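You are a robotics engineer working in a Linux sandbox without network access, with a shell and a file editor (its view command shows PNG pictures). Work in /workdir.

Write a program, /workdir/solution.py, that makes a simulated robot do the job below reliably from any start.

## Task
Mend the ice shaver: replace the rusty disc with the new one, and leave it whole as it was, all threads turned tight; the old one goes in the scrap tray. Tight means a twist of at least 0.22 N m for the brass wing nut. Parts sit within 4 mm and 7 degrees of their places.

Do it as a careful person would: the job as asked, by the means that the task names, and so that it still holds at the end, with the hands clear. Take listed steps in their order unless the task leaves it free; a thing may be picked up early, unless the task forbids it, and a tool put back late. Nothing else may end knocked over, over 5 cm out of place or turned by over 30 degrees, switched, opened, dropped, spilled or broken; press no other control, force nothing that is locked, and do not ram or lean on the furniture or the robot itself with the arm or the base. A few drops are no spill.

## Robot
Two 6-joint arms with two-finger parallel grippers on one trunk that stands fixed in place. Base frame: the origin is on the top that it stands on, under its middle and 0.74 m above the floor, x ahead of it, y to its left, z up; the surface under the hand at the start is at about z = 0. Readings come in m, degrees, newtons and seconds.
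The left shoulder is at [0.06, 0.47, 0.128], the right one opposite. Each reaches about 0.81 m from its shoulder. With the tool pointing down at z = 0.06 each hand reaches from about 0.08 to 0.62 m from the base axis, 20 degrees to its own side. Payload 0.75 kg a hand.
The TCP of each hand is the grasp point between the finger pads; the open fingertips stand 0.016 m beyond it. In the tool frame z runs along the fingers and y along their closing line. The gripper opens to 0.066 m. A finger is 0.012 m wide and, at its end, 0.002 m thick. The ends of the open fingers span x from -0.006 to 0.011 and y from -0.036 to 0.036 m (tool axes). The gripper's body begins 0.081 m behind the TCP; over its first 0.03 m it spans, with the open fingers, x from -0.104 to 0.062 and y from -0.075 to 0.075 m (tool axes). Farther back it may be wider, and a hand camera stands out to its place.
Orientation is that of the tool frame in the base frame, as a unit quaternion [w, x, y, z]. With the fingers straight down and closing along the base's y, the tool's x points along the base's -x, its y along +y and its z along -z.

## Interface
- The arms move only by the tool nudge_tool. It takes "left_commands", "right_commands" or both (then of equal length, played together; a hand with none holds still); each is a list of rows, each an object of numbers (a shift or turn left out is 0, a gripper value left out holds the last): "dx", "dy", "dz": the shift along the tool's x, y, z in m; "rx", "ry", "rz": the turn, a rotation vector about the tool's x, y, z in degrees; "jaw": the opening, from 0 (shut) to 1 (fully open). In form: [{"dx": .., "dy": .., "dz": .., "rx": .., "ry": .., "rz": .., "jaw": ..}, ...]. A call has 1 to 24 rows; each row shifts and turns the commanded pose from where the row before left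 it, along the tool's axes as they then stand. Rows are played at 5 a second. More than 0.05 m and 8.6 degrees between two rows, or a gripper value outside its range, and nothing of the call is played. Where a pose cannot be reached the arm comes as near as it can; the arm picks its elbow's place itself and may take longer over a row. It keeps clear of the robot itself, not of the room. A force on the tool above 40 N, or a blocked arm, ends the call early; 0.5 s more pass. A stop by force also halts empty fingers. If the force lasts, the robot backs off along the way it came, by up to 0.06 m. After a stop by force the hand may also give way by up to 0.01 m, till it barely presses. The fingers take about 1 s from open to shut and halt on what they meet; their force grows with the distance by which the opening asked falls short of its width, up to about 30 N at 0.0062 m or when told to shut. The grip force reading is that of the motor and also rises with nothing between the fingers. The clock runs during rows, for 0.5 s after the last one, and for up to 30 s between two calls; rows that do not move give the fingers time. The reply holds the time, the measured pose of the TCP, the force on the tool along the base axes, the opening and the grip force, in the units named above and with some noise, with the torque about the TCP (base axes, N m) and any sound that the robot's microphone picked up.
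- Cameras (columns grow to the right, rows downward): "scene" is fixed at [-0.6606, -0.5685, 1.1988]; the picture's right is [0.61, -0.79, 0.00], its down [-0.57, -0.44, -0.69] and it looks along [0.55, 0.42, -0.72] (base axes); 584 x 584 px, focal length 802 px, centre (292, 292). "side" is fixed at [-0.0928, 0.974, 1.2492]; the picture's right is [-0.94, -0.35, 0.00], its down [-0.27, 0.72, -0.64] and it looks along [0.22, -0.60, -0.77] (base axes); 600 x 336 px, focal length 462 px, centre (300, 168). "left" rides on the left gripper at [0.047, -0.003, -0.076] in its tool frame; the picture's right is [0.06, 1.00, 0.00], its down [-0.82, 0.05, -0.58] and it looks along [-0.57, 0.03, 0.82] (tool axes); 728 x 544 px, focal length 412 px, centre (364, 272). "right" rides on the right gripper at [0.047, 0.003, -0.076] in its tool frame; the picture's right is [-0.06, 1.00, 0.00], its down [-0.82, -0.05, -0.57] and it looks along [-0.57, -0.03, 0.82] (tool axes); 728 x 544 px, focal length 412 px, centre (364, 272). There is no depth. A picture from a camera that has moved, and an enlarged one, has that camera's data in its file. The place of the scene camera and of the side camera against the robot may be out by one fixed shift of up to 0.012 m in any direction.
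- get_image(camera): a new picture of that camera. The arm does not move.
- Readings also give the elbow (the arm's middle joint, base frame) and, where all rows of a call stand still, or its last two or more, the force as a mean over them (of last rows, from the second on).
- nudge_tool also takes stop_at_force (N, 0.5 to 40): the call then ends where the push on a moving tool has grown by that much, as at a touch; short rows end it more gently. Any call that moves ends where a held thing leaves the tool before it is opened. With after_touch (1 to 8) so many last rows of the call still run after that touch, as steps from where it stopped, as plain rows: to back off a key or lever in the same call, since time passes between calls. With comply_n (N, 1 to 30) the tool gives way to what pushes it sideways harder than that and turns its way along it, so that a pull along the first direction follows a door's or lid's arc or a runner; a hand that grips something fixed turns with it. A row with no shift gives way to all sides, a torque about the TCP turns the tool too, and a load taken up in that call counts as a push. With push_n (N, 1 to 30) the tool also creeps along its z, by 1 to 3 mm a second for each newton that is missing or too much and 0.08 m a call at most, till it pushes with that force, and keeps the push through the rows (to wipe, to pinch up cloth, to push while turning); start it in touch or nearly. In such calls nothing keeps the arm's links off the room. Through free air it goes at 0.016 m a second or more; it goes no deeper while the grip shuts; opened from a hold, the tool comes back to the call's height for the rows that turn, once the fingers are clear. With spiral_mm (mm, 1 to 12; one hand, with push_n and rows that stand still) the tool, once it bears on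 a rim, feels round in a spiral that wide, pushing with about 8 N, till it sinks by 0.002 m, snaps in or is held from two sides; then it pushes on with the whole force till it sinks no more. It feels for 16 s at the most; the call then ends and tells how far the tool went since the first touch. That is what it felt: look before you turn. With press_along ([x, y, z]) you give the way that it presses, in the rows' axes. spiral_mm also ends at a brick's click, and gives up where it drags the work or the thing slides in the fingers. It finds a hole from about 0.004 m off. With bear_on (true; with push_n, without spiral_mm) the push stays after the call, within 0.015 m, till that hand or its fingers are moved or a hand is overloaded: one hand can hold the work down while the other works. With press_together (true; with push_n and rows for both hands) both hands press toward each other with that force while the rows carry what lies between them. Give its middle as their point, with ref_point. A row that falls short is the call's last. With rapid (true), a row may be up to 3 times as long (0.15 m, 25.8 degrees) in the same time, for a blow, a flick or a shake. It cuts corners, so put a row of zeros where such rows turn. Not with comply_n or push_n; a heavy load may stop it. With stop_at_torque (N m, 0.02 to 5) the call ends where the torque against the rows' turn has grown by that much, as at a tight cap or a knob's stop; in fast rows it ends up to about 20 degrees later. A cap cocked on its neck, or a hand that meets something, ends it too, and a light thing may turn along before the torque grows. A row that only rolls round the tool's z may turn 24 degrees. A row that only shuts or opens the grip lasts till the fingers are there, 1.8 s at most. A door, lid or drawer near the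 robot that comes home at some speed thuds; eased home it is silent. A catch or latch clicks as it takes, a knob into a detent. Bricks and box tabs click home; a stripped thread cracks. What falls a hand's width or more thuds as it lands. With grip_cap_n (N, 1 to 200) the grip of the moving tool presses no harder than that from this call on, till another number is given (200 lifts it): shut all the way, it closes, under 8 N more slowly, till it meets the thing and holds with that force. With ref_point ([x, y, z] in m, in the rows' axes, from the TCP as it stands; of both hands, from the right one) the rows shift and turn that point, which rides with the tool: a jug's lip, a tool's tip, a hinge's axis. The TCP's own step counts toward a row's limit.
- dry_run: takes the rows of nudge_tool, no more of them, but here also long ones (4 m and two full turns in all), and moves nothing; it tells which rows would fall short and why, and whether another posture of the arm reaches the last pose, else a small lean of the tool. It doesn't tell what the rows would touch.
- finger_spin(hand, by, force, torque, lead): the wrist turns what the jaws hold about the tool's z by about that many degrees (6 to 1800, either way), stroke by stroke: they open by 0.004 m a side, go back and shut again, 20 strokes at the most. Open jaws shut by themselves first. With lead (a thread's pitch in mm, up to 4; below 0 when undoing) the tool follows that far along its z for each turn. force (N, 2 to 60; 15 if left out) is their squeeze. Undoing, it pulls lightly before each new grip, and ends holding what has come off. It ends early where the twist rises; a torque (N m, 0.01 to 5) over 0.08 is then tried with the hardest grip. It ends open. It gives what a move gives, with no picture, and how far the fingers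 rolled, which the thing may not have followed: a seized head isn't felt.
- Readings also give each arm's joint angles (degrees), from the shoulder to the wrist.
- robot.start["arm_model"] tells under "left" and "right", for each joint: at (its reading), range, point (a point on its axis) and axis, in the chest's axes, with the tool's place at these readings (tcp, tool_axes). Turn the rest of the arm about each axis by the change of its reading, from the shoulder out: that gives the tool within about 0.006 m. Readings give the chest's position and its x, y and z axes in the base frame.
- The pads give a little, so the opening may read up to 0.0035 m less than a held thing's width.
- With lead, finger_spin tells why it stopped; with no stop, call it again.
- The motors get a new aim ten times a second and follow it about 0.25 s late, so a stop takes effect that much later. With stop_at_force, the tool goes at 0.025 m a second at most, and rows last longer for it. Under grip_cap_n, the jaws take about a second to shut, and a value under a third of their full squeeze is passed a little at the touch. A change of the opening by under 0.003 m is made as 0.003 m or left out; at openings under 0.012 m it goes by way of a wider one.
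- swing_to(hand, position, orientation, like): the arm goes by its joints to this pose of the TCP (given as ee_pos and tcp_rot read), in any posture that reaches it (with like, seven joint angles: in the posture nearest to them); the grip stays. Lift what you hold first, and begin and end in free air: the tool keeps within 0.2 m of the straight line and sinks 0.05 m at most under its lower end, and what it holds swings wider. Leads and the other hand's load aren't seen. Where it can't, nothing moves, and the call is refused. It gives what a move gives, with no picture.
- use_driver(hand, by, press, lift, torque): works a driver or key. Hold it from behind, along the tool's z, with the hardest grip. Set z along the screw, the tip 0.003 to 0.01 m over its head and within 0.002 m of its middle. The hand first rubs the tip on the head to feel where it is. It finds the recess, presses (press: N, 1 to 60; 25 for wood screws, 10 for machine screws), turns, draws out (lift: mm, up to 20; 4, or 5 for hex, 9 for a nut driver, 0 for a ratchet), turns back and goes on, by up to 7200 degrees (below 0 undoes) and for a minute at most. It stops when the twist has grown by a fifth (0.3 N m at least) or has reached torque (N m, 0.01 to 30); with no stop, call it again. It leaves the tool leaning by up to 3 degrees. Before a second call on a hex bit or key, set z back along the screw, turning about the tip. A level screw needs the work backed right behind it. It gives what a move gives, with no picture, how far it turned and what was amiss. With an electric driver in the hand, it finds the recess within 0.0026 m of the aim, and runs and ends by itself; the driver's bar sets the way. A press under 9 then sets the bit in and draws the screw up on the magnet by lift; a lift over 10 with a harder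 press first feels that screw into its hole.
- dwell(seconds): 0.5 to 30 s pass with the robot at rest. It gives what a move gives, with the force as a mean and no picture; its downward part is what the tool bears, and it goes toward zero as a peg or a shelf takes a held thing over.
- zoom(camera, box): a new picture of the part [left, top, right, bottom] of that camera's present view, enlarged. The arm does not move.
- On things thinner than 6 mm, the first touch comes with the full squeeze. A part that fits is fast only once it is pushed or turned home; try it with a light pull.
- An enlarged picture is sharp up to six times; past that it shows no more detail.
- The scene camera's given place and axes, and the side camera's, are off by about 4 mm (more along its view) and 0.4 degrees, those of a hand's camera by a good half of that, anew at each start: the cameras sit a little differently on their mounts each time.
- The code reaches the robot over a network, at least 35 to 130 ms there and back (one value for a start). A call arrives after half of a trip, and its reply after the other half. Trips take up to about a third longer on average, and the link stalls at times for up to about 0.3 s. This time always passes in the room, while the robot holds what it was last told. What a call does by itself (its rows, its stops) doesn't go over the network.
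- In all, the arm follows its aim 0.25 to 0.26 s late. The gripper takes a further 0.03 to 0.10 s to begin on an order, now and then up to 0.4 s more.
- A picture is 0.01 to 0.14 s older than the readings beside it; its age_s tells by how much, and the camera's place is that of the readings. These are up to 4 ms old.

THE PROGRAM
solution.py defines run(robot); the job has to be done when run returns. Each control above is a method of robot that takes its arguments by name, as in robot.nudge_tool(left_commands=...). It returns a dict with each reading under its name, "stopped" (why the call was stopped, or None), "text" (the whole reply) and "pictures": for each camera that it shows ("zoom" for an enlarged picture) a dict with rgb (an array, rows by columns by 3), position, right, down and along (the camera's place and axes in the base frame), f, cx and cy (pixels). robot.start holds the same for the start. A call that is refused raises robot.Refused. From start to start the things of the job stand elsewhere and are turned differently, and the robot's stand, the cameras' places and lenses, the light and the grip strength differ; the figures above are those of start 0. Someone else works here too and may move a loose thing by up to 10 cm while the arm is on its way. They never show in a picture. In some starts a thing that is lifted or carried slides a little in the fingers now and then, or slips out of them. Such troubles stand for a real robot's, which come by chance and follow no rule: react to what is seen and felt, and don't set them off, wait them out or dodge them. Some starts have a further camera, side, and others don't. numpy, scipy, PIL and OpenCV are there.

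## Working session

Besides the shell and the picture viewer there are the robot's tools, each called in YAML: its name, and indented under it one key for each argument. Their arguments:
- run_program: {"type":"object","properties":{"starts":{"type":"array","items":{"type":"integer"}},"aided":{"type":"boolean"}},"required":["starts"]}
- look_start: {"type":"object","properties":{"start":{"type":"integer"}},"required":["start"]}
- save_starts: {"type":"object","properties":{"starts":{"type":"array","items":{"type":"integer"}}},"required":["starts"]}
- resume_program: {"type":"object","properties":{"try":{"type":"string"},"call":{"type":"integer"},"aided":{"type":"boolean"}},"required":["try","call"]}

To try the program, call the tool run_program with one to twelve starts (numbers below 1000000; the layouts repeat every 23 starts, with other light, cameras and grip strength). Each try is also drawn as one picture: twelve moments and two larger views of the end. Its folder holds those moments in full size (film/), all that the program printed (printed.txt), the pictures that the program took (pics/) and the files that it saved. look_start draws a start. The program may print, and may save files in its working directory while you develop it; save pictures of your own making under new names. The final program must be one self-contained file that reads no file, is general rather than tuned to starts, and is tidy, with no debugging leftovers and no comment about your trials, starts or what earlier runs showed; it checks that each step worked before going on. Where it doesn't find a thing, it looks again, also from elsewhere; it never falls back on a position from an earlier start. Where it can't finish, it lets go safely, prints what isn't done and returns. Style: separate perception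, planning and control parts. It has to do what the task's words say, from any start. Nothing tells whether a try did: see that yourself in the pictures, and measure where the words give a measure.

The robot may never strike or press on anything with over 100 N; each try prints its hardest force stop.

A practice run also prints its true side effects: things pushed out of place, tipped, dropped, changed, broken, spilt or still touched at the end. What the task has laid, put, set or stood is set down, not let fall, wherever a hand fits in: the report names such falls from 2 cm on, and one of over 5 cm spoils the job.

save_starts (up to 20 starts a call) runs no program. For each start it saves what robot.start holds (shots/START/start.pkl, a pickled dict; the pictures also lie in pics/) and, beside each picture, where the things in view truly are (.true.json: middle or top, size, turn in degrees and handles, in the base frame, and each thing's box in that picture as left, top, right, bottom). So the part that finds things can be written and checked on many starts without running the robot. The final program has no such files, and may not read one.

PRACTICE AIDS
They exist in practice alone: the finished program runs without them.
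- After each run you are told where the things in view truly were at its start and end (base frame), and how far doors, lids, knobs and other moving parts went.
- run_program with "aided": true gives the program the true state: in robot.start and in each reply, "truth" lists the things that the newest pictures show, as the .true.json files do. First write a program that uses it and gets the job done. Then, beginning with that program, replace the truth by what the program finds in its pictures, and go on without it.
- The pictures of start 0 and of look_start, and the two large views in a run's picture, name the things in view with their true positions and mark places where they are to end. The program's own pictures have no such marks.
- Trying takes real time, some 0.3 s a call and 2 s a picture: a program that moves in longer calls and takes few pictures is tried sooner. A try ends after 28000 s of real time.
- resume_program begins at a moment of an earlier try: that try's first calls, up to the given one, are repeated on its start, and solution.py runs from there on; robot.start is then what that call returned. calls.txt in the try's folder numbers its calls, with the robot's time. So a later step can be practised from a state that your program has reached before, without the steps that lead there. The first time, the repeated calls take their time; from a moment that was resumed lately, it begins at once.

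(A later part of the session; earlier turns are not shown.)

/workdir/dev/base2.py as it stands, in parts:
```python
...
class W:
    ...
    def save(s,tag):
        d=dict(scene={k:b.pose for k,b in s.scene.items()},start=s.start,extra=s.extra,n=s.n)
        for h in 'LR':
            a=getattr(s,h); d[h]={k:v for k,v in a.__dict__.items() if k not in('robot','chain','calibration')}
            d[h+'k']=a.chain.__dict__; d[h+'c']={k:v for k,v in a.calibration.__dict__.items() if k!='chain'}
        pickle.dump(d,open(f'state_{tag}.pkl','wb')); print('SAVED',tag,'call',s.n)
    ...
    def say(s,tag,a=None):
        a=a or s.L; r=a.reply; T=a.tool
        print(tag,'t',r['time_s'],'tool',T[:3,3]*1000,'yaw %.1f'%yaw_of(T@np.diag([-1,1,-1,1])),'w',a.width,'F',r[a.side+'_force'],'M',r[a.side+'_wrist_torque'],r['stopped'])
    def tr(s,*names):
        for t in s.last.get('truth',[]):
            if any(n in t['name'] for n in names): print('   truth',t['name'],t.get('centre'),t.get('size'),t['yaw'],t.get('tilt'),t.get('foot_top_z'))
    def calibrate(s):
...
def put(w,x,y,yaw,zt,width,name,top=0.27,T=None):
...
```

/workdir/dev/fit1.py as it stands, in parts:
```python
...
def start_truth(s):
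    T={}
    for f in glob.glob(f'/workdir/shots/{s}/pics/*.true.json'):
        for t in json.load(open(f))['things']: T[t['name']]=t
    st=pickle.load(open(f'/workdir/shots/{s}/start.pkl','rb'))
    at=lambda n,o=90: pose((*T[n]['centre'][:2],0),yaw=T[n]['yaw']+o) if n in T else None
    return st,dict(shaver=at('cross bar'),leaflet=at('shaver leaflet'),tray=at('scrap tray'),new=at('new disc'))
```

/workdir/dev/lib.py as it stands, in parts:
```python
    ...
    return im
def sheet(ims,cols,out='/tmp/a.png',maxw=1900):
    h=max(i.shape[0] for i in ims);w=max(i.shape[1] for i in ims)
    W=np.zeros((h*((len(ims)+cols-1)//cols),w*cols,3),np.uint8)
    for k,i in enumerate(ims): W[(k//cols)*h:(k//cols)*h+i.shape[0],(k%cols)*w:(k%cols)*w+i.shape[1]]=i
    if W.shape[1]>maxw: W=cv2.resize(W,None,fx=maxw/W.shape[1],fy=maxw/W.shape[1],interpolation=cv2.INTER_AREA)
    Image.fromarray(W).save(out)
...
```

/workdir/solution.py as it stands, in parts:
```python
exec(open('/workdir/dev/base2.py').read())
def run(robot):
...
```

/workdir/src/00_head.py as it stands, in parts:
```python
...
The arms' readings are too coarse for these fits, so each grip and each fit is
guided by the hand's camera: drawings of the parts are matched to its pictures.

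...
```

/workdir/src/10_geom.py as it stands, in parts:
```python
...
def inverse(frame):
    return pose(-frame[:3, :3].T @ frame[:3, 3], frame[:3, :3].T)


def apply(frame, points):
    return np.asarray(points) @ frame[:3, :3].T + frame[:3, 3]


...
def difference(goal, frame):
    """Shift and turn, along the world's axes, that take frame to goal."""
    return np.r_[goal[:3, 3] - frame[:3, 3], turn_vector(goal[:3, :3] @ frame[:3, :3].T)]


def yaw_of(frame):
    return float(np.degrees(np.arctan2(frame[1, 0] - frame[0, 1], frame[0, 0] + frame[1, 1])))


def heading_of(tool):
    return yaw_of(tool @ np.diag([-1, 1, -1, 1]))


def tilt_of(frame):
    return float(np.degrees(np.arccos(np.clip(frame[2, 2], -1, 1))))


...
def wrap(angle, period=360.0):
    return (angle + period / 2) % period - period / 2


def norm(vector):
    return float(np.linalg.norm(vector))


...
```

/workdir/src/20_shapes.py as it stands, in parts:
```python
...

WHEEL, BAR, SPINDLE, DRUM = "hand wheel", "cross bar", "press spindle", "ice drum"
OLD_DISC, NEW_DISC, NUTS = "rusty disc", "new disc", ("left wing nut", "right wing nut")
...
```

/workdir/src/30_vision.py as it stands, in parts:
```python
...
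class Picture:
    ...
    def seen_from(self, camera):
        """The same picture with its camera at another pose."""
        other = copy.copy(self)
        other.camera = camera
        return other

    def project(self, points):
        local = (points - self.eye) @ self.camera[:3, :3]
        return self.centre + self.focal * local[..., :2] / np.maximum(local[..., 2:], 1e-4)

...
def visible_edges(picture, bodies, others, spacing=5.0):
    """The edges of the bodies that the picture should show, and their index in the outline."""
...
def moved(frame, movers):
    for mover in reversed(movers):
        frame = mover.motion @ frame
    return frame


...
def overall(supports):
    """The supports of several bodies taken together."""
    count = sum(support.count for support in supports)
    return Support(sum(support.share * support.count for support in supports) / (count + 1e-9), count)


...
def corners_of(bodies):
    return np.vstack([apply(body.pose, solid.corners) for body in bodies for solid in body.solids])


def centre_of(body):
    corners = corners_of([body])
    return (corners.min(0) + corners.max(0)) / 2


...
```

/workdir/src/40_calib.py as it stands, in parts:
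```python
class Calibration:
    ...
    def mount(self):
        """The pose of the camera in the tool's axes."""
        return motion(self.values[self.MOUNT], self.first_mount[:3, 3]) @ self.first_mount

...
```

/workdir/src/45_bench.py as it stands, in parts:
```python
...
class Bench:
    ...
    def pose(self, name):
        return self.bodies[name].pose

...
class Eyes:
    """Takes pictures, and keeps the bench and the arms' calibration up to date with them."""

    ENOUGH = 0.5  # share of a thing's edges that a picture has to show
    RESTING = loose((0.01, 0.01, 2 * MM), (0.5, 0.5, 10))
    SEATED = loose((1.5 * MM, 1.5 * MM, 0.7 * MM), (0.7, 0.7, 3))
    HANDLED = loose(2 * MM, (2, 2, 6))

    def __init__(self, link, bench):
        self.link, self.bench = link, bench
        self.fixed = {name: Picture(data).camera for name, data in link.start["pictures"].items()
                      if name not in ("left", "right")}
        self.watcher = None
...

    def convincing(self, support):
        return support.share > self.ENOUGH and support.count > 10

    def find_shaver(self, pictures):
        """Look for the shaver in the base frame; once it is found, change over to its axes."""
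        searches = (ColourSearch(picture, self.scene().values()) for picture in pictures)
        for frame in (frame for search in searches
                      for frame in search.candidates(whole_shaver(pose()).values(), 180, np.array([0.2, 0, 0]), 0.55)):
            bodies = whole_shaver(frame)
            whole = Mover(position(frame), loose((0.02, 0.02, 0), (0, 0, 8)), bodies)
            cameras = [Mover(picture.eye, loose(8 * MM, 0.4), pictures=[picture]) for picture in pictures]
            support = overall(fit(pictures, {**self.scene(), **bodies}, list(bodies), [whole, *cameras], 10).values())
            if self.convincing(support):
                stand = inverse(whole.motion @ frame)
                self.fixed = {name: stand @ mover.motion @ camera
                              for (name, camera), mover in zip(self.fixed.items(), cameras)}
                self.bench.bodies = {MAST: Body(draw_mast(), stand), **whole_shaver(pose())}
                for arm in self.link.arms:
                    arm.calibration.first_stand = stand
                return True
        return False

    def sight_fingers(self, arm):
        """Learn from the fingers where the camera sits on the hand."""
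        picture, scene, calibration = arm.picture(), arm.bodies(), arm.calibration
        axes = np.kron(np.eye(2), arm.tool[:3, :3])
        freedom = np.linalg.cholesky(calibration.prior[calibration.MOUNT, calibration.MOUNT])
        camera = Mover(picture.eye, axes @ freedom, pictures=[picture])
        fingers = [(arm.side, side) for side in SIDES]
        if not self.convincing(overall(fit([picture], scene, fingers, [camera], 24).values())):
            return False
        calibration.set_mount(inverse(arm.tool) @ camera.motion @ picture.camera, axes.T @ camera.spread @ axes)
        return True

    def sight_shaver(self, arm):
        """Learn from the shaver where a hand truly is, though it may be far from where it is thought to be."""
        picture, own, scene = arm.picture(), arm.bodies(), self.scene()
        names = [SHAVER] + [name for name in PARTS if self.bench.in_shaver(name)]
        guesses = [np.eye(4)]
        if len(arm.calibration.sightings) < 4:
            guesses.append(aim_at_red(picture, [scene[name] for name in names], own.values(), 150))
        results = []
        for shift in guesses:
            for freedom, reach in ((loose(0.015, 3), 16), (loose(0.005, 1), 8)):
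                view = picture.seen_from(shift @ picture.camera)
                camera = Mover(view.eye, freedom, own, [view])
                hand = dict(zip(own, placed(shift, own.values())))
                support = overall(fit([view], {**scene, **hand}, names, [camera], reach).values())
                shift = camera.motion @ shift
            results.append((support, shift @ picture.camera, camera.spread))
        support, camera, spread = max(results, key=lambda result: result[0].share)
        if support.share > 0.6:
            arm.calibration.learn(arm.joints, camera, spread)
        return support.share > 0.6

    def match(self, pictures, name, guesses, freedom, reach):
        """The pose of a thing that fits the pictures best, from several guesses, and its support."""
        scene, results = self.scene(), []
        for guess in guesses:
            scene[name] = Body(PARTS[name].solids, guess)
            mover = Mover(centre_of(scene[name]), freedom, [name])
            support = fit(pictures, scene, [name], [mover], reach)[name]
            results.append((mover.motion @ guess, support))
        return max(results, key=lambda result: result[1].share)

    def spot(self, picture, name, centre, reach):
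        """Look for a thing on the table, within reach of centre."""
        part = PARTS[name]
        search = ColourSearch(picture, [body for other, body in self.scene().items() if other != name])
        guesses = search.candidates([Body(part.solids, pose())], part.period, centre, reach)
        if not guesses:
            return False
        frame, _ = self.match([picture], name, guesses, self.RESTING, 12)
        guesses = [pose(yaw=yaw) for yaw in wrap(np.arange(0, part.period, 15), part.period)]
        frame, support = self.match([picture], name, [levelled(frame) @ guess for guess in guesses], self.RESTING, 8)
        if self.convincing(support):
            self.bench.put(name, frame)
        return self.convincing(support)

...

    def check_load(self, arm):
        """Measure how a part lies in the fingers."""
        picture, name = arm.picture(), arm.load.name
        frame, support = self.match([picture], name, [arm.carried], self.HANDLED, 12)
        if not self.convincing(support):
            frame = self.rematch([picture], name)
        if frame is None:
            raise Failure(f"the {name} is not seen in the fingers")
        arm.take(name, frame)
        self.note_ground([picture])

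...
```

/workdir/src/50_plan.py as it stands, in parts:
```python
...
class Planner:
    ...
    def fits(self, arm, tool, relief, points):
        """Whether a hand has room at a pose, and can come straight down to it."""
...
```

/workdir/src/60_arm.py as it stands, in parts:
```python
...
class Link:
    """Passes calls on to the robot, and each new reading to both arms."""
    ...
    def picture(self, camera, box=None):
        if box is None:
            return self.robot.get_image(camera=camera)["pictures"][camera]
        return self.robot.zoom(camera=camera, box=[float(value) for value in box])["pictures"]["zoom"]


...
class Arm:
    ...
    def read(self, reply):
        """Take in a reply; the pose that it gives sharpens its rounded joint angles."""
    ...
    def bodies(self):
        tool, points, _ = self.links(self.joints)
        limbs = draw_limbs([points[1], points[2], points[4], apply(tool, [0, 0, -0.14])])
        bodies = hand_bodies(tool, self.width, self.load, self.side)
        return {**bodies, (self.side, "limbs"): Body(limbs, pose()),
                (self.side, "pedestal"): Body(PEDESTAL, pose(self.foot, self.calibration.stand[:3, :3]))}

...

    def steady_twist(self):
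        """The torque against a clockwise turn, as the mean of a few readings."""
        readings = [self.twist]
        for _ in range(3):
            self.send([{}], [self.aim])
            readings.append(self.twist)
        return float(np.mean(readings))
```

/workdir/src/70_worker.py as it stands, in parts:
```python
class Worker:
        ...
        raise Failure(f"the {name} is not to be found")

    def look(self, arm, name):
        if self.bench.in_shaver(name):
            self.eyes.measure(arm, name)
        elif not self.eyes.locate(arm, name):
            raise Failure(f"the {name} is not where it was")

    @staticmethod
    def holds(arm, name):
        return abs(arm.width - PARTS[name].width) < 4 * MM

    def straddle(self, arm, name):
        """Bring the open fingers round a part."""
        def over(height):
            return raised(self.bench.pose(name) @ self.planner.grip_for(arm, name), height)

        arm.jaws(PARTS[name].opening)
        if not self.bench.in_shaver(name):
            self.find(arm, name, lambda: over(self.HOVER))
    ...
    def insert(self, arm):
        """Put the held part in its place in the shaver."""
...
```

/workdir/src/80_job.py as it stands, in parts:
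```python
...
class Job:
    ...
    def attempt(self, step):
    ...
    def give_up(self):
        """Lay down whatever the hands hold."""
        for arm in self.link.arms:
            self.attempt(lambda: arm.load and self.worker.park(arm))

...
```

```bash
cd /workdir; cat > build.py <<'E'
"""build.py final | dev [state.pkl [last step]]"""
import sys,glob
code=''.join(open(f).read() for f in sorted(glob.glob('/workdir/src/*.py')))
compile(code,'sol','exec')
open('/workdir/dev/sol.py','w').write(code)
if sys.argv[1]=='final': open('/workdir/solution.py','w').write(code)
else:
    state=sys.argv[2] if len(sys.argv)>2 and sys.argv[2]!='-' else None
    last=int(sys.argv[3]) if len(sys.argv)>3 else 99
    open('/workdir/solution.py','w').write(f"import sys\nsys.path.insert(0,'/workdir/dev')\nimport harness\ndef run(robot):\n    harness.run(robot,{state!r},{last})\n")
print(len(code.splitlines()),'lines')
E
cat > dev/harness.py <<'E'
import pickle,time,traceback,os,sys,functools
import numpy as np, cv2
import sol
from sol import *
np.set_printoptions(precision=1,suppress=True,linewidth=200,floatmode='fixed',sign=' ')
S6=np.repeat([1000,1],3)
class G: n=0; t=0; truth=[]; origin=None; pics=[]; depth=0; job=None; last=None; fits=[]; live=False; steps=[]
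def log(*a): print('  [%4d %5.0f]'%(G.n,G.t),*a,flush=True)
class Wrap:
    def __init__(s,robot): s.r=robot; s.start=robot.start; s.Refused=robot.Refused
    def __getattr__(s,name):
        def f(**k):
            G.n+=1; r=getattr(s.r,name)(**k)
            G.t=r.get('time_s',G.t)
            if r.get('truth'): G.truth=r['truth']
            if name in('get_image','zoom'):
                (c,p),=r['pictures'].items(); G.pics.append((G.n,c,{k:v for k,v in p.items() if k!='rgb'}))
            else: G.last=r
            tx=r.get('text','')
            if r.get('stopped'): log('STOPPED',r['stopped'],'|',tx[:300].replace('\n',' / '))
            elif any(w in tx for w in('sound','thud','click','crack','short','reach')): log('TEXT',[l for l in tx.split('\n') if any(w in l for w in('sound','thud','click','crack','short','reach'))])
            return r
        return f
sol.Link.__getstate__=lambda s:{k:v for k,v in s.__dict__.items() if k not in('robot','start')}
def fmt(P): return '(%.1f %.1f %.1f y%.1f t%.1f)'%(*(P[:3,3]*1000),yaw_of(P),tilt_of(P))
def fmtT(T): return '(%.1f %.1f %.1f h%.1f t%.1f)'%(*(T[:3,3]*1000),heading_of(T),180-tilt_of(T))
TN={WHEEL:'hand wheel',NUTS[0]:'brass wing nut',NUTS[1]:'brass wing nut',LEAFLET:'shaver leaflet'}
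def true(name,P):
    ts=[t for t in G.truth if t['name']==TN.get(name,name)]
    if not ts or G.origin is None: return ''
    t=min(ts,key=lambda t:norm(np.array(t['centre'])-G.origin-P[:3,3]))
    c=(np.array(t['centre'])-G.origin)*1000; z=t['foot_top_z'][0]*1000
    me=corners_of([Body(PARTS[name].solids,P)]); mc=apply(P,centre_of(Body(PARTS[name].solids,pose())))*1000
    return 'true(%.0f %.0f %.0f y%.0f t%d) err(%.1f %.1f %.1f y%.0f)'%(c[0],c[1],z,wrap(t['yaw']+90),t['tilt'],*(mc-c),wrap(yaw_of(P)-t['yaw']-90,PARTS[name].period))
_fit=sol.fit
def fit_(pictures,scene,names,movers,reach=6.0):
    r=_fit(pictures,scene,names,movers,reach); G.fits.append((pictures,dict(scene),names,movers,reach,r)); return r
sol.fit=fit_
def short(n): return n[0][0]+str(n[1]) if isinstance(n,tuple) else n.split()[-1][:5] if n not in NUTS else n[0]+'nut'
def sup(r): return ' '.join('%s %.2f/%d'%(short(n),*s) for n,s in r.items())
def eyes(name):
    f=getattr(sol.Eyes,name)
    @functools.wraps(f)
    def g(s,*a):
        top=G.depth==0; G.depth+=1; n0=G.n; t0=time.process_time()
        if top:
            G.fits=[]; pics=G.pics; G.pics=[]
            blob=pickle.dumps((s,name,a)) if G.live else None
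            arm=a[0] if isinstance(a[0],sol.Arm) else None; T0=arm and arm.tool; W0=s.watcher and s.watcher.tool
        r='FAIL'
        try: r=f(s,*a); return r
        finally:
            G.depth-=1
            if top:
                if blob:
                    os.makedirs('snaps',exist_ok=True); G.k=getattr(G,'k',0)+1
                    pickle.dump((blob,G.pics,G.truth,G.origin),open('snaps/%04d_%03d_%s.pkl'%(n0+1,G.k,name),'wb'))
                nm=next((x for x in a if isinstance(x,str)),arm and arm.load and arm.load.name)
                sc=s.scene(); out=[name,arm.side[0] if arm else '',nm or '','' if isinstance(r,np.ndarray) or r is None else r]
                if nm in sc: out+=[fmt(sc[nm].pose),true(nm,sc[nm].pose)]
                if arm and arm.load: out+=['grip',fmtT(inverse(arm.load.pose))]
                if name in('measure','sight_shaver'): out+=['dT',difference(arm.tool,T0)*S6]
                if name=='measure' and W0 is not None: out+=['dW',difference(s.watcher.tool,W0)[:3]*1000]
                if name=='sight_fingers': out+=[arm.calibration.mount[:3,3]*1000]
                if name=='find_shaver': out+=[fmt(inverse(s.link.arms[0].calibration.stand))]
                fs=G.fits
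                if len(fs)>4: out+=['|',' '.join('%.2f'%overall(x[5].values()).share for x in fs),'/%d'%overall(fs[-1][5].values()).count]
                else: out+=['|',' ; '.join(sup(x[5]) for x in fs)]
                log(*out,'%.1fs'%(time.process_time()-t0))
    setattr(sol.Eyes,name,g)
for n in('find_shaver','sight_fingers','sight_shaver','spot','locate','check_load','measure'): eyes(n)
def traced(cls,name,say):
    f=getattr(cls,name)
    @functools.wraps(f)
    def g(s,*a,**k):
        n0=G.n; t0=time.process_time(); r='FAIL'; G.steps0=len(G.steps)
        try: r=f(s,*a,**k); return r
        finally:
            m=say(s,a,r,G.n-n0,time.process_time()-t0)
            if m: log(name,m)
    setattr(cls,name,g)
def force(arm): return 'F%s'%np.array(G.last[arm.side+'_force'])
traced(sol.Arm,'settle',lambda s,a,r,n,t:n and '%d %s'%(n,difference(a[0],s.tool)*S6))
traced(sol.Arm,'move',lambda s,a,r,n,t:G.steps.append(difference(a[0],s.tool)[:3]*1000))
traced(sol.Arm,'feel_to',lambda s,a,r,n,t:'%s %s %s lagz %s xy %s'%(r,fmtT(s.tool),force(s),np.array(G.steps[-n:])[:,2],np.array(G.steps[-1][:2])))
traced(sol.Arm,'jaws',lambda s,a,r,n,t:a[0]==0 and '%.1f %s %s'%(s.width*1000,fmtT(s.tool),force(s)))
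traced(sol.Arm,'roll',lambda s,a,r,n,t:'%.0f %s tw %.2f lag %.2f w %.1f %s'%(a[0],fmtT(s.tool),s.twist,(s.joints-s.aim)[5],s.width*1000,force(s)))
traced(sol.Arm,'steady_twist',lambda s,a,r,n,t:'%.3f'%r)
traced(sol.Worker,'travel',lambda s,a,r,n,t:'%s %s %d calls miss %s %.1fs'%(a[0].side[0],fmtT(a[1]),n,difference(a[1],a[0].tool)*S6,t))
traced(sol.Planner,'parking',lambda s,a,r,n,t:'%s %.1fs'%(fmt(r) if isinstance(r,np.ndarray) else r,t))
traced(sol.NutDriver,'yields',lambda s,a,r,n,t:'%s %s %s'%(r,fmtT(s.arm.tool),force(s.arm)))
def run(robot,state,last):
    G.live=True
    w=Wrap(robot); first=0
    if state:
        job,first,G.n,G.origin,start=pickle.load(open(state,'rb')); job.link.robot=w; job.link.start=start
        for n,b in job.bench.bodies.items():
            if n in PARTS: job.bench.put(n,b.pose)
    else:
        job=Job(w)
        G.truth=robot.start.get('truth',[])
        c=[t for t in G.truth if t['name']=='cross bar']
        if c: G.origin=np.array([*np.round(c[0]['centre'][:2],2),0])
    pickle.dump(job.link.start,open('start.pkl','wb'))
    steps=job.steps(); t0=time.time()
    try:
        for i,(title,step) in enumerate(steps):
            if i<first: continue
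            pickle.dump((job,i,G.n,G.origin,job.link.start),open('state_%d.pkl'%i,'wb'))
            print('== %d %s (call %d, %.0f s real)'%(i,title,G.n,time.time()-t0),flush=True)
            if i>last: return
            if not job.attempt(step):
                print('NOT DONE'); job.give_up(); return
        print('DONE (call %d, %.0f s real, cpu %.0f)'%(G.n,time.time()-t0,time.process_time()))
    except Exception: print(traceback.format_exc())
E
cat > dev/replay.py <<'E'
"""replay.py RUN CALL... : re-run the looks at these calls with the present code and draw them to /tmp/a.png"""
import sys,glob,os; sys.path.insert(0,'/workdir/dev')
from harness import *
from PIL import Image
def overlay(pic,groups,others=(),scale=1.3,spacing=3):
    im=cv2.resize(pic.rgb.astype(np.uint8),None,fx=scale,fy=scale,interpolation=cv2.INTER_CUBIC)
    cols=[(0,255,255),(0,255,0),(255,0,255),(60,120,255),(255,255,255),(255,255,0),(255,128,0)]
    for k,b in enumerate(groups):
        if not any(s.trust>0 for s in b.solids): continue
        e,_=visible_edges(pic,[b],[g for g in groups if g is not b]+list(others),spacing)
        for p in (pic.project(e.point)+0.5)*scale-0.5:
            cv2.circle(im,(int(round(p[0]*16)),int(round(p[1]*16))),8,cols[k%len(cols)],-1,cv2.LINE_AA,4)
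    return im
def sheet(ims,cols,out='/tmp/a.png',maxw=1900):
    h=max(i.shape[0] for i in ims);w=max(i.shape[1] for i in ims); cols=min(cols,len(ims))
    W=np.zeros((h*((len(ims)+cols-1)//cols),w*cols,3),np.uint8)
    for k,i in enumerate(ims): W[(k//cols)*h:(k//cols)*h+i.shape[0],(k%cols)*w:(k%cols)*w+i.shape[1]]=i
    if W.shape[1]>maxw: W=cv2.resize(W,None,fx=maxw/W.shape[1],fy=maxw/W.shape[1],interpolation=cv2.INTER_AREA)
    Image.fromarray(W).save(out)
class Fake:
    def __init__(s,run,pics): s.run,s.pics=run,list(pics)
    def get_image(s,**k):
        n,c,d=s.pics.pop(0); G.n=n
        return {'pictures':{c:{**d,'rgb':np.array(Image.open(glob.glob(f'{s.run}/pics/{n:03d}_{c}.png')[0]).convert('RGB'))}}}
    zoom=get_image
def rundir(r): return glob.glob(f'/workdir/runs/{r}*')[0] if not os.path.isdir(r) else r
def load(f):
    run=os.path.dirname(os.path.dirname(f))
    blob,pics,G.truth,G.origin=pickle.load(open(f,'rb')); e,name,a=pickle.loads(blob)
    e.link.robot=Fake(run,pics); e.link.start=pickle.load(open(run+'/start.pkl','rb'))
    for n,b in e.bench.bodies.items():
        if n in PARTS: e.bench.put(n,b.pose)
    return e,name,a
def replay(f):
    e,name,a=load(f)
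    try: getattr(e,name)(*a)
    except Failure as x: print('   ',x)
    return e,name,a
def drawn(fitted):
    pictures,scene,names,movers,reach,r=fitted
    B={n:Body(b.solids,moved(b.pose,[m for m in movers if n in m.bodies])) for n,b in scene.items()}
    return [overlay(p.seen_from(moved(p.camera,[m for m in movers if p in m.pictures])),[B[n] for n in names],[b for n,b in B.items() if n not in names]) for p in pictures]
def snap(run,call): return [f for f in sorted(glob.glob(rundir(run)+'/snaps/*.pkl')) if int(os.path.basename(f)[:4])<=call][-1]
if __name__=='__main__':
    ims=[]
    for c in sys.argv[2:]:
        f=snap(sys.argv[1],int(c)) if '_' not in c else glob.glob(rundir(sys.argv[1])+f'/snaps/*{c}*')[0]
        e,name,a=replay(f)
        if G.fits: ims+=drawn(G.fits[-1] if name in('measure','check_load') else max(G.fits,key=lambda x:overall(x[5].values()).share))
    sheet(ims,2)
E
python3 build.py dev - 4 && cd /tmp && python3 -c "
import sys; sys.path.insert(0,'/workdir/dev')
from harness import *
st=pickle.load(open('/workdir/shots/3/start.pkl','rb'))
class R:
    start=st; Refused=KeyError
    def get_image(s,camera): return {'pictures':{camera:st['pictures'][camera]}}
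for s in range(23):
    st=R.start=pickle.load(open(f'/workdir/shots/{s}/start.pkl','rb'))
    j=Job(R()); j.find_shaver()
    print(s,[ (short(n),fmt(inverse(j.left.calibration.stand)@j.bench.pose(n))) for n in (LEAFLET,TRAY) if n in j.bench.bodies])
" | cut -c1-220
```

```text
1960 lines
  [   0     0] find_shaver   True (132.4 95.8 0.0 y0.1 t0.0) | frame 0.88/187 disc 0.46/4 drum 0.83/37 spind 0.94/11 bar 0.95/33 lnut 0.77/47 rnut 0.79/47 wheel 0.91/165 1.0s
  [   0     0] spot  leaflet True (335.3 284.5 0.1 y-16.0 t0.3)  | 0.89 0.30 0.14 0.88 0.38 0.34 0.51 0.37 0.37 /67 0.5s
  [   0     0] spot  scrap tray True (76.4 -373.8 -0.2 y-1.5 t0.1)  | 0.76 0.76 0.74 0.44 0.47 0.44 0.60 0.71 0.64 0.43 0.48 0.44 0.75 /97 0.5s
0 [('leafl', '(467.0 381.1 0.1 y-15.9 t0.3)'), ('tray', '(209.7 -277.8 -0.2 y-1.3 t0.1)')]
  [   0     0] find_shaver   True (129.6 96.2 0.0 y0.1 t0.0) | frame 0.89/271 disc 0.46/5 drum 0.92/43 spind 0.89/13 bar 0.95/41 lnut 0.76/45 rnut 0.75/67 wheel 0.93/165 1.0s
  [   0     0] spot  leaflet True (296.0 336.8 -0.0 y-11.9 t0.3)  | 1.00 0.41 0.31 1.00 0.33 0.24 0.40 0.28 0.39 /84 0.5s
  [   0     0] spot  scrap tray True (77.6 -373.5 -0.2 y-0.1 t0.1)  | 0.88 0.89 0.76 0.48 0.48 0.42 0.53 0.77 0.57 0.47 0.44 0.51 0.77 /108 0.5s
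1 [('leafl', '(425.0 433.6 -0.0 y-11.8 t0.3)'), ('tray', '(207.9 -277.2 -0.2 y0.0 t0.1)')]
  [   0     0] find_shaver   True (131.7 100.3 0.0 y0.0 t0.0) | frame 0.83/351 disc 1.00/7 drum 0.96/48 spind 0.95/12 bar 0.90/45 lnut 0.78/55 rnut 0.87/45 wheel 0.93/179 1.0s
  [   0     0] spot  leaflet True (368.1 350.3 -0.4 y-5.9 t0.2)  | 1.00 0.53 0.25 1.00 0.34 0.23 0.27 0.28 0.32 /122 0.5s
  [   0     0] spot  scrap tray True (75.9 -372.3 0.2 y-0.2 t0.1)  | 0.67 0.73 0.62 0.47 0.42 0.45 0.59 0.73 0.58 0.41 0.52 0.54 0.67 /92 0.5s
2 [('leafl', '(499.8 450.6 -0.4 y-5.9 t0.2)'), ('tray', '(207.6 -272.0 0.2 y-0.2 t0.1)')]
  [   0     0] find_shaver   True (140.6 104.5 0.0 y-0.1 t0.0) | frame 0.86/365 disc 1.00/9 drum 0.94/47 spind 1.00/10 bar 0.88/50 lnut 0.76/65 rnut 0.72/69 wheel 0.94/200 1.0s
  [   0     0] spot  leaflet True (367.0 229.8 -0.7 y8.5 t0.4)  | 1.00 0.39 0.13 1.00 0.35 0.29 0.28 0.30 0.26 /148 0.5s
  [   0     0] spot  scrap tray True (77.2 -371.9 -0.4 y-0.2 t0.1)  | 0.87 0.81 0.58 0.43 0.35 0.42 0.58 0.72 0.56 0.41 0.43 0.49 0.57 /95 0.5s
3 [('leafl', '(508.2 333.5 -0.7 y8.4 t0.4)'), ('tray', '(216.9 -267.6 -0.4 y-0.3 t0.1)')]
  [   0     0] find_shaver   True (130.9 105.7 0.0 y0.1 t0.0) | frame 0.87/269 disc 0.76/7 drum 0.94/41 spind 0.84/14 bar 0.91/34 lnut 0.75/45 rnut 0.75/44 wheel 0.92/140 1.1s
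  [   0     0] spot  leaflet True (369.6 272.6 0.7 y-2.4 t0.2)  | 1.00 0.67 0.46 1.00 1.00 0.41 0.40 0.41 0.38 /70 0.5s
  [   0     0] spot  scrap tray True (81.3 -372.7 -0.3 y-0.1 t0.0)  | 0.86 0.89 0.87 0.49 0.51 0.49 0.82 0.82 0.73 0.48 0.50 0.55 0.90 /81 0.5s
4 [('leafl', '(499.8 379.3 0.7 y-2.3 t0.2)'), ('tray', '(213.0 -266.8 -0.3 y0.1 t0.0)')]
  [   0     0] find_shaver   True (131.0 96.3 0.0 y-0.4 t0.0) | frame 0.89/283 disc 0.89/7 drum 0.86/45 spind 0.83/13 bar 0.86/33 lnut 0.77/46 rnut 0.67/45 wheel 0.94/144 0.9s
  [   0     0] spot  leaflet True (268.0 432.3 1.7 y6.9 t0.5)  | 1.00 0.66 0.32 1.00 0.51 0.31 0.27 0.35 0.40 /100 0.5s
  [   0     0] spot  scrap tray True (82.7 -371.2 -0.1 y-0.3 t0.1)  | 0.93 0.88 0.89 0.65 0.39 0.49 0.75 0.83 0.80 0.63 0.45 0.46 0.90 /74 0.5s
5 [('leafl', '(401.6 526.9 1.7 y6.5 t0.5)'), ('tray', '(211.3 -275.4 -0.1 y-0.6 t0.1)')]
  [   0     0] find_shaver   True (76.5 102.1 0.0 y0.4 t0.0) | frame 0.90/199 disc 0.34/3 drum 0.90/39 spind 0.97/12 bar 0.91/35 lnut 0.84/52 rnut 0.69/50 wheel 0.89/169 1.0s
  [   0     0] spot  leaflet True (261.9 243.5 0.4 y0.9 t0.4)  | 1.00 0.33 0.13 1.00 0.58 0.21 0.28 0.34 0.26 /123 0.5s
  [   0     0] spot  scrap tray True (76.6 -373.9 -0.1 y-3.0 t0.0)  | 0.72 0.66 0.64 0.37 0.41 0.46 0.55 0.60 0.49 0.38 0.45 0.41 0.68 /109 0.5s
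6 [('leafl', '(336.6 347.5 0.4 y1.3 t0.4)'), ('tray', '(155.8 -271.2 -0.1 y-2.6 t0.0)')]
  [   0     0] find_shaver   True (81.8 94.7 0.0 y-0.2 t0.0) | frame 0.91/286 disc 1.00/7 drum 0.95/43 spind 0.94/13 bar 0.94/45 lnut 0.82/51 rnut 0.69/57 wheel 0.95/174 1.0s
  [   0     0] spot  leaflet True (252.4 332.9 0.8 y-2.9 t0.5)  | 0.99 0.19 0.50 0.99 0.63 0.33 0.27 0.29 0.99 /121 0.5s
  [   0     0] spot  scrap tray True (81.5 -370.6 -0.2 y-179.2 t0.2)  | 0.80 0.82 0.82 0.49 0.47 0.59 0.89 0.88 0.89 0.57 0.56 0.52 0.81 /88 0.5s
7 [('leafl', '(335.1 427.0 0.8 y-3.0 t0.5)'), ('tray', '(162.3 -276.1 -0.2 y-179.4 t0.2)')]
  [   0     0] find_shaver   True (124.7 50.9 0.0 y0.2 t0.0) | frame 0.89/280 disc 0.96/7 drum 0.89/39 spind 0.95/10 bar 0.94/33 lnut 0.73/48 rnut 0.84/38 wheel 0.92/140 1.0s
  [   0     0] spot  leaflet True (374.5 310.9 0.2 y-5.6 t0.3)  | 1.00 0.56 0.31 1.00 0.65 0.37 0.46 0.49 0.51 /55 0.5s
  [   0     0] spot  scrap tray True (76.6 -374.4 -0.2 y179.0 t0.1)  | 0.83 0.76 0.75 0.55 0.56 0.55 0.84 0.87 0.79 0.46 0.46 0.46 0.80 /47 0.5s
8 [('leafl', '(498.3 362.8 0.2 y-5.4 t0.3)'), ('tray', '(202.4 -323.3 -0.2 y179.2 t0.1)')]
  [   0     0] find_shaver   True (130.7 99.5 0.0 y0.2 t0.0) | frame 0.86/324 disc 0.66/6 drum 0.84/46 spind 0.83/13 bar 0.85/41 lnut 0.73/53 rnut 0.74/48 wheel 0.90/182 1.0s
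  [   0     0] spot  leaflet True (240.4 440.7 -0.3 y5.9 t0.4)  | 1.00 0.40 0.16 1.00 0.26 0.23 0.42 0.38 0.30 /86 0.5s
  [   0     0] spot  scrap tray True (75.3 -374.1 0.5 y-1.3 t0.1)  | 0.76 0.78 0.61 0.35 0.32 0.34 0.56 0.71 0.57 0.36 0.38 0.40 0.52 /110 0.5s
9 [('leafl', '(369.6 541.1 -0.3 y6.1 t0.4)'), ('tray', '(207.4 -274.3 0.5 y-1.1 t0.1)')]
  [   0     0] find_shaver   True (134.4 98.4 0.0 y0.3 t0.0) | frame 0.89/312 disc 0.60/7 drum 0.89/49 spind 0.79/11 bar 0.85/42 lnut 0.84/55 rnut 0.79/50 wheel 0.89/181 1.0s
  [   0     0] spot  leaflet True (338.6 335.9 -0.5 y5.6 t0.3)  | 1.00 0.52 0.25 1.00 0.55 0.29 0.32 0.31 0.25 /123 0.5s
  [   0     0] spot  scrap tray True (80.7 -369.2 0.6 y-90.5 t0.1)  | 0.76 0.71 0.61 0.44 0.39 0.47 0.56 0.72 0.47 0.41 0.42 0.38 0.58 /117 0.5s
10 [('leafl', '(471.1 436.3 -0.5 y5.9 t0.3)'), ('tray', '(217.2 -270.2 0.6 y-90.2 t0.1)')]
  [   0     0] find_shaver   True (134.0 105.8 0.0 y-0.3 t0.0) | frame 0.89/303 disc 0.50/7 drum 0.91/41 spind 0.87/10 bar 0.83/38 lnut 0.76/64 rnut 0.76/44 wheel 0.92/167 1.0s
  [   0     0] spot  leaflet True (344.8 492.2 -0.4 y-15.6 t0.2)  | 0.87 0.19 0.88 0.88 0.88 0.31 0.28 0.33 0.53 /103 0.5s
  [   0     0] spot  scrap tray True (83.3 -373.1 -0.1 y-0.1 t0.1)  | 0.91 0.87 0.86 0.47 0.45 0.41 0.68 0.75 0.75 0.43 0.47 0.46 0.89 /82 0.5s
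11 [('leafl', '(481.0 596.4 -0.4 y-15.9 t0.2)'), ('tray', '(215.6 -267.6 -0.1 y-0.4 t0.1)')]
  [   0     0] find_shaver   True (130.3 107.1 0.0 y0.1 t0.0) | frame 0.87/341 disc 1.00/6 drum 0.89/43 spind 0.92/9 bar 0.85/42 lnut 0.78/61 rnut 0.72/57 wheel 0.94/189 1.0s
  [   0     0] spot  leaflet True (386.3 301.8 -0.3 y-0.9 t0.3)  | 1.00 0.24 0.25 1.00 0.48 0.24 0.29 0.25 0.30 /103 0.5s
  [   0     0] spot  scrap tray True (74.6 -353.9 -0.5 y-89.3 t0.2)  | 0.45 0.64 0.41 0.32 0.46 0.60 0.70 0.59 0.37 0.30 0.35 0.59 0.75 /86 0.5s
12 [('leafl', '(515.9 409.7 -0.3 y-0.8 t0.3)'), ('tray', '(205.7 -246.6 -0.5 y-89.2 t0.2)')]
  [   0     0] find_shaver   True (132.4 99.1 0.0 y0.0 t0.0) | frame 0.90/359 disc 0.75/7 drum 0.85/50 spind 0.92/14 bar 0.85/52 lnut 0.73/58 rnut 0.72/55 wheel 0.92/204 1.0s
  [   0     0] spot  leaflet False | 0.24 0.37 0.35 0.37 0.23 0.41 0.17 0.16 0.16 /38 0.5s
  [   0     0] spot  leaflet True (334.7 337.0 0.9 y5.6 t0.2)  | 0.94 0.67 0.26 0.94 0.83 0.25 0.28 0.23 0.94 /140 0.4s
  [   0     0] spot  scrap tray True (76.6 -373.7 0.2 y-0.2 t0.0)  | 0.72 0.70 0.58 0.37 0.42 0.38 0.55 0.70 0.56 0.36 0.34 0.44 0.54 /116 0.5s
13 [('leafl', '(467.0 436.2 0.9 y5.6 t0.2)'), ('tray', '(209.0 -274.5 0.2 y-0.1 t0.0)')]
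  [   0     0] find_shaver   True (137.0 99.7 0.0 y-0.3 t0.0) | frame 0.89/270 disc 0.90/7 drum 0.97/38 spind 0.84/9 bar 0.88/30 lnut 0.65/41 rnut 0.91/43 wheel 0.91/124 0.9s
  [   0     0] spot  leaflet True (330.6 305.8 0.1 y10.3 t0.2)  | 1.00 0.23 1.00 0.39 0.33 0.22 0.29 0.31 /137 0.4s
  [   0     0] spot  scrap tray True (78.6 -366.9 -0.1 y1.3 t0.2)  | 0.92 0.79 0.82 0.73 0.31 0.55 0.77 0.77 0.78 0.50 0.30 0.58 0.77 /66 0.6s
14 [('leafl', '(469.2 403.7 0.1 y10.0 t0.2)'), ('tray', '(213.6 -267.6 -0.1 y1.0 t0.2)')]
  [   0     0] find_shaver   True (126.5 102.5 0.0 y-0.1 t0.0) | frame 0.88/300 disc 0.50/7 drum 0.83/45 spind 0.90/10 bar 0.86/40 lnut 0.81/54 rnut 0.78/47 wheel 0.90/171 1.0s
  [   0     0] spot  leaflet True (352.9 374.1 -0.4 y0.4 t0.3)  | 1.00 0.30 0.19 1.00 0.57 0.27 0.28 0.30 0.36 /98 0.5s
  [   0     0] spot  scrap tray True (75.8 -374.1 0.4 y-0.3 t0.0)  | 0.71 0.72 0.66 0.44 0.38 0.42 0.63 0.70 0.52 0.40 0.36 0.48 0.65 /118 0.5s
15 [('leafl', '(479.9 476.1 -0.4 y0.4 t0.3)'), ('tray', '(201.9 -271.8 0.4 y-0.4 t0.0)')]
  [   0     0] find_shaver   True (137.9 95.9 0.0 y-0.0 t0.0) | frame 0.91/318 disc 1.00/10 drum 0.95/38 spind 1.00/11 bar 0.95/39 lnut 0.85/62 rnut 0.77/68 wheel 0.91/183 1.0s
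  [   0     0] spot  leaflet True (342.7 358.7 0.5 y7.3 t0.2)  | 0.99 0.14 0.20 0.99 0.79 0.33 0.27 0.33 0.99 /70 0.5s
  [   0     0] spot  scrap tray True (81.6 -371.9 -0.2 y-179.7 t0.1)  | 0.74 0.27 0.76 0.78 0.52 0.45 0.56 0.86 0.86 0.86 0.59 0.51 0.49 0.71 /84 0.6s
16 [('leafl', '(480.7 454.4 0.5 y7.3 t0.2)'), ('tray', '(219.3 -276.0 -0.2 y-179.7 t0.1)')]
  [   0     0] find_shaver   True (138.1 97.7 0.0 y-0.2 t0.0) | frame 0.94/309 disc 0.44/10 drum 0.92/46 spind 0.86/10 bar 0.93/41 lnut 0.77/52 rnut 0.75/59 wheel 0.91/152 1.0s
  [   0     0] spot  leaflet True (349.1 291.4 1.1 y11.4 t0.4)  | 1.00 0.42 0.26 1.00 0.54 0.38 0.20 0.27 0.63 /90 0.4s
  [   0     0] spot  scrap tray True (79.0 -368.5 -0.1 y-0.1 t0.1)  | 0.93 0.93 0.87 0.56 0.44 0.52 0.82 0.82 0.73 0.48 0.45 0.53 0.91 /49 0.5s
17 [('leafl', '(488.4 387.7 1.1 y11.2 t0.4)'), ('tray', '(215.6 -271.2 -0.1 y-0.3 t0.1)')]
  [   0     0] find_shaver   True (141.5 112.0 0.0 y0.3 t0.0) | frame 0.87/233 disc 0.57/7 drum 0.88/42 spind 0.86/12 bar 0.90/44 lnut 0.86/43 rnut 0.80/63 wheel 0.92/138 1.0s
  [   0     0] spot  leaflet True (309.2 317.9 0.0 y-6.2 t0.4)  | 1.00 0.40 0.26 1.00 0.20 0.19 0.41 0.42 0.41 /84 0.5s
  [   0     0] spot  scrap tray True (75.2 -374.1 -0.0 y-2.4 t0.2)  | 0.76 0.71 0.67 0.44 0.46 0.46 0.57 0.60 0.56 0.44 0.46 0.48 0.65 /128 0.5s
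18 [('leafl', '(449.3 431.3 0.0 y-6.0 t0.4)'), ('tray', '(218.4 -261.8 -0.0 y-2.1 t0.2)')]
  [   0     0] find_shaver   True (138.5 87.4 0.0 y-0.2 t0.0) | frame 0.84/339 disc 0.88/7 drum 0.94/45 spind 0.94/14 bar 0.92/51 lnut 0.79/55 rnut 0.81/51 wheel 0.93/192 1.0s
  [   0     0] spot  leaflet True (385.1 336.9 -0.1 y-1.7 t0.1)  | 0.99 0.35 0.22 0.99 0.61 0.22 0.24 0.33 0.29 /109 0.5s
  [   0     0] spot  scrap tray True (78.0 -372.1 -0.2 y-1.1 t0.1)  | 0.85 0.65 0.68 0.43 0.39 0.45 0.58 0.71 0.54 0.46 0.38 0.49 0.72 /90 0.5s
19 [('leafl', '(524.8 422.9 -0.1 y-1.9 t0.1)'), ('tray', '(215.2 -284.9 -0.2 y-1.3 t0.1)')]
  [   0     0] find_shaver   True (134.8 45.1 0.0 y-0.4 t0.0) | frame 0.90/310 disc 0.90/8 drum 0.88/44 spind 0.94/13 bar 0.92/38 lnut 0.75/47 rnut 0.86/42 wheel 0.95/150 0.9s
  [   0     0] spot  leaflet True (308.3 394.4 1.3 y4.2 t0.4)  | 1.00 0.23 0.18 1.00 0.36 0.31 0.28 0.30 0.28 /100 0.4s
  [   0     0] spot  scrap tray True (81.2 -368.7 -0.2 y-179.8 t0.1)  | 0.85 0.88 0.88 0.41 0.57 0.61 0.93 0.94 0.88 0.52 0.49 0.58 0.90 /73 0.5s
20 [('leafl', '(445.8 437.5 1.3 y3.8 t0.4)'), ('tray', '(213.5 -324.1 -0.2 y179.9 t0.1)')]
  [   0     0] find_shaver   True (71.4 95.1 0.0 y-0.5 t0.0) | frame 0.91/231 disc 0.90/10 drum 0.95/38 spind 1.00/10 bar 0.90/31 lnut 0.77/53 rnut 0.77/29 wheel 0.93/106 0.8s
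  [   0     0] spot  leaflet True (292.4 335.1 -0.1 y-19.0 t0.1)  | 0.98 0.37 0.18 1.00 0.40 0.32 0.18 0.29 1.00 /99 0.5s
  [   0     0] spot  scrap tray True (80.6 -368.5 -0.1 y0.5 t0.1)  | 0.92 0.90 0.95 0.58 0.31 0.35 0.65 0.91 0.85 0.35 0.34 0.34 0.84 /46 0.6s
21 [('leafl', '(366.6 427.8 -0.1 y-19.5 t0.1)'), ('tray', '(148.9 -274.1 -0.1 y-0.0 t0.1)')]
  [   0     0] find_shaver   True (137.5 50.2 0.0 y-0.2 t0.0) | frame 0.90/307 disc 0.59/7 drum 0.98/40 spind 1.00/9 bar 0.90/42 lnut 0.81/54 rnut 0.82/60 wheel 0.91/179 1.0s
  [   0     0] spot  leaflet True (333.2 386.8 1.2 y15.2 t0.3)  | 0.98 0.16 0.20 0.98 0.96 0.30 0.37 0.38 0.32 /103 0.4s
  [   0     0] spot  scrap tray True (83.1 -371.3 -0.1 y-0.4 t0.1)  | 0.92 0.92 0.92 0.59 0.55 0.59 0.78 0.79 0.79 0.50 0.51 0.62 0.89 /76 0.5s
22 [('leafl', '(471.9 436.1 1.2 y15.0 t0.3)'), ('tray', '(219.6 -321.4 -0.1 y-0.6 t0.1)')]
```

```bash
cd /workdir; wc -l src/*; python3 - <<'E'
p='src/45_bench.py'; s=open(p).read()
s=s.replace('''        """The pose of a thing that fits the pictures best, from several guesses, and its support."""''',
'''        """The pose of a thing that fits the pictures best, and its support; earlier guesses get the benefit of a bias."""''')
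s=s.replace("def match(self, pictures, name, guesses, freedom, reach):","def match(self, pictures, name, guesses, freedom, reach, bias=0.0):")
s=s.replace('''        return max(results, key=lambda result: result[1].share)

    def spot''','''        return results[np.argmax([support.share - bias * rank for rank, (_, support) in enumerate(results)])]

    def spot''')
s=s.replace("guesses, self.RESTING, 12)\n        guesses","guesses, self.RESTING, 12, bias=0.08)\n        guesses")
s=s.replace('''        if self.convincing(support):
            self.bench.put(name, frame)
        return self.convincing(support)
''','''        found = self.convincing(support, 0.62)
        if found:
            self.bench.put(name, frame)
        return found
''')
s=s.replace('''    def convincing(self, support):
        return support.share > self.ENOUGH and support.count > 10
''','''    @staticmethod
    def convincing(support, share=0.5):
        return support.share > share and support.count > 10
''').replace("    ENOUGH = 0.5  # share of a thing's edges that a picture has to show\n","")
open(p,'w').write(s)
E
python3 build.py dev - 4
```

```text
   25 src/00_head.py
  198 src/10_geom.py
   48 src/15_chain.py
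  179 src/20_shapes.py
  343 src/30_vision.py
   75 src/40_calib.py
  232 src/45_bench.py
  162 src/50_plan.py
  214 src/60_arm.py
  304 src/70_worker.py
  180 src/80_job.py
 1960 total
1961 lines
```

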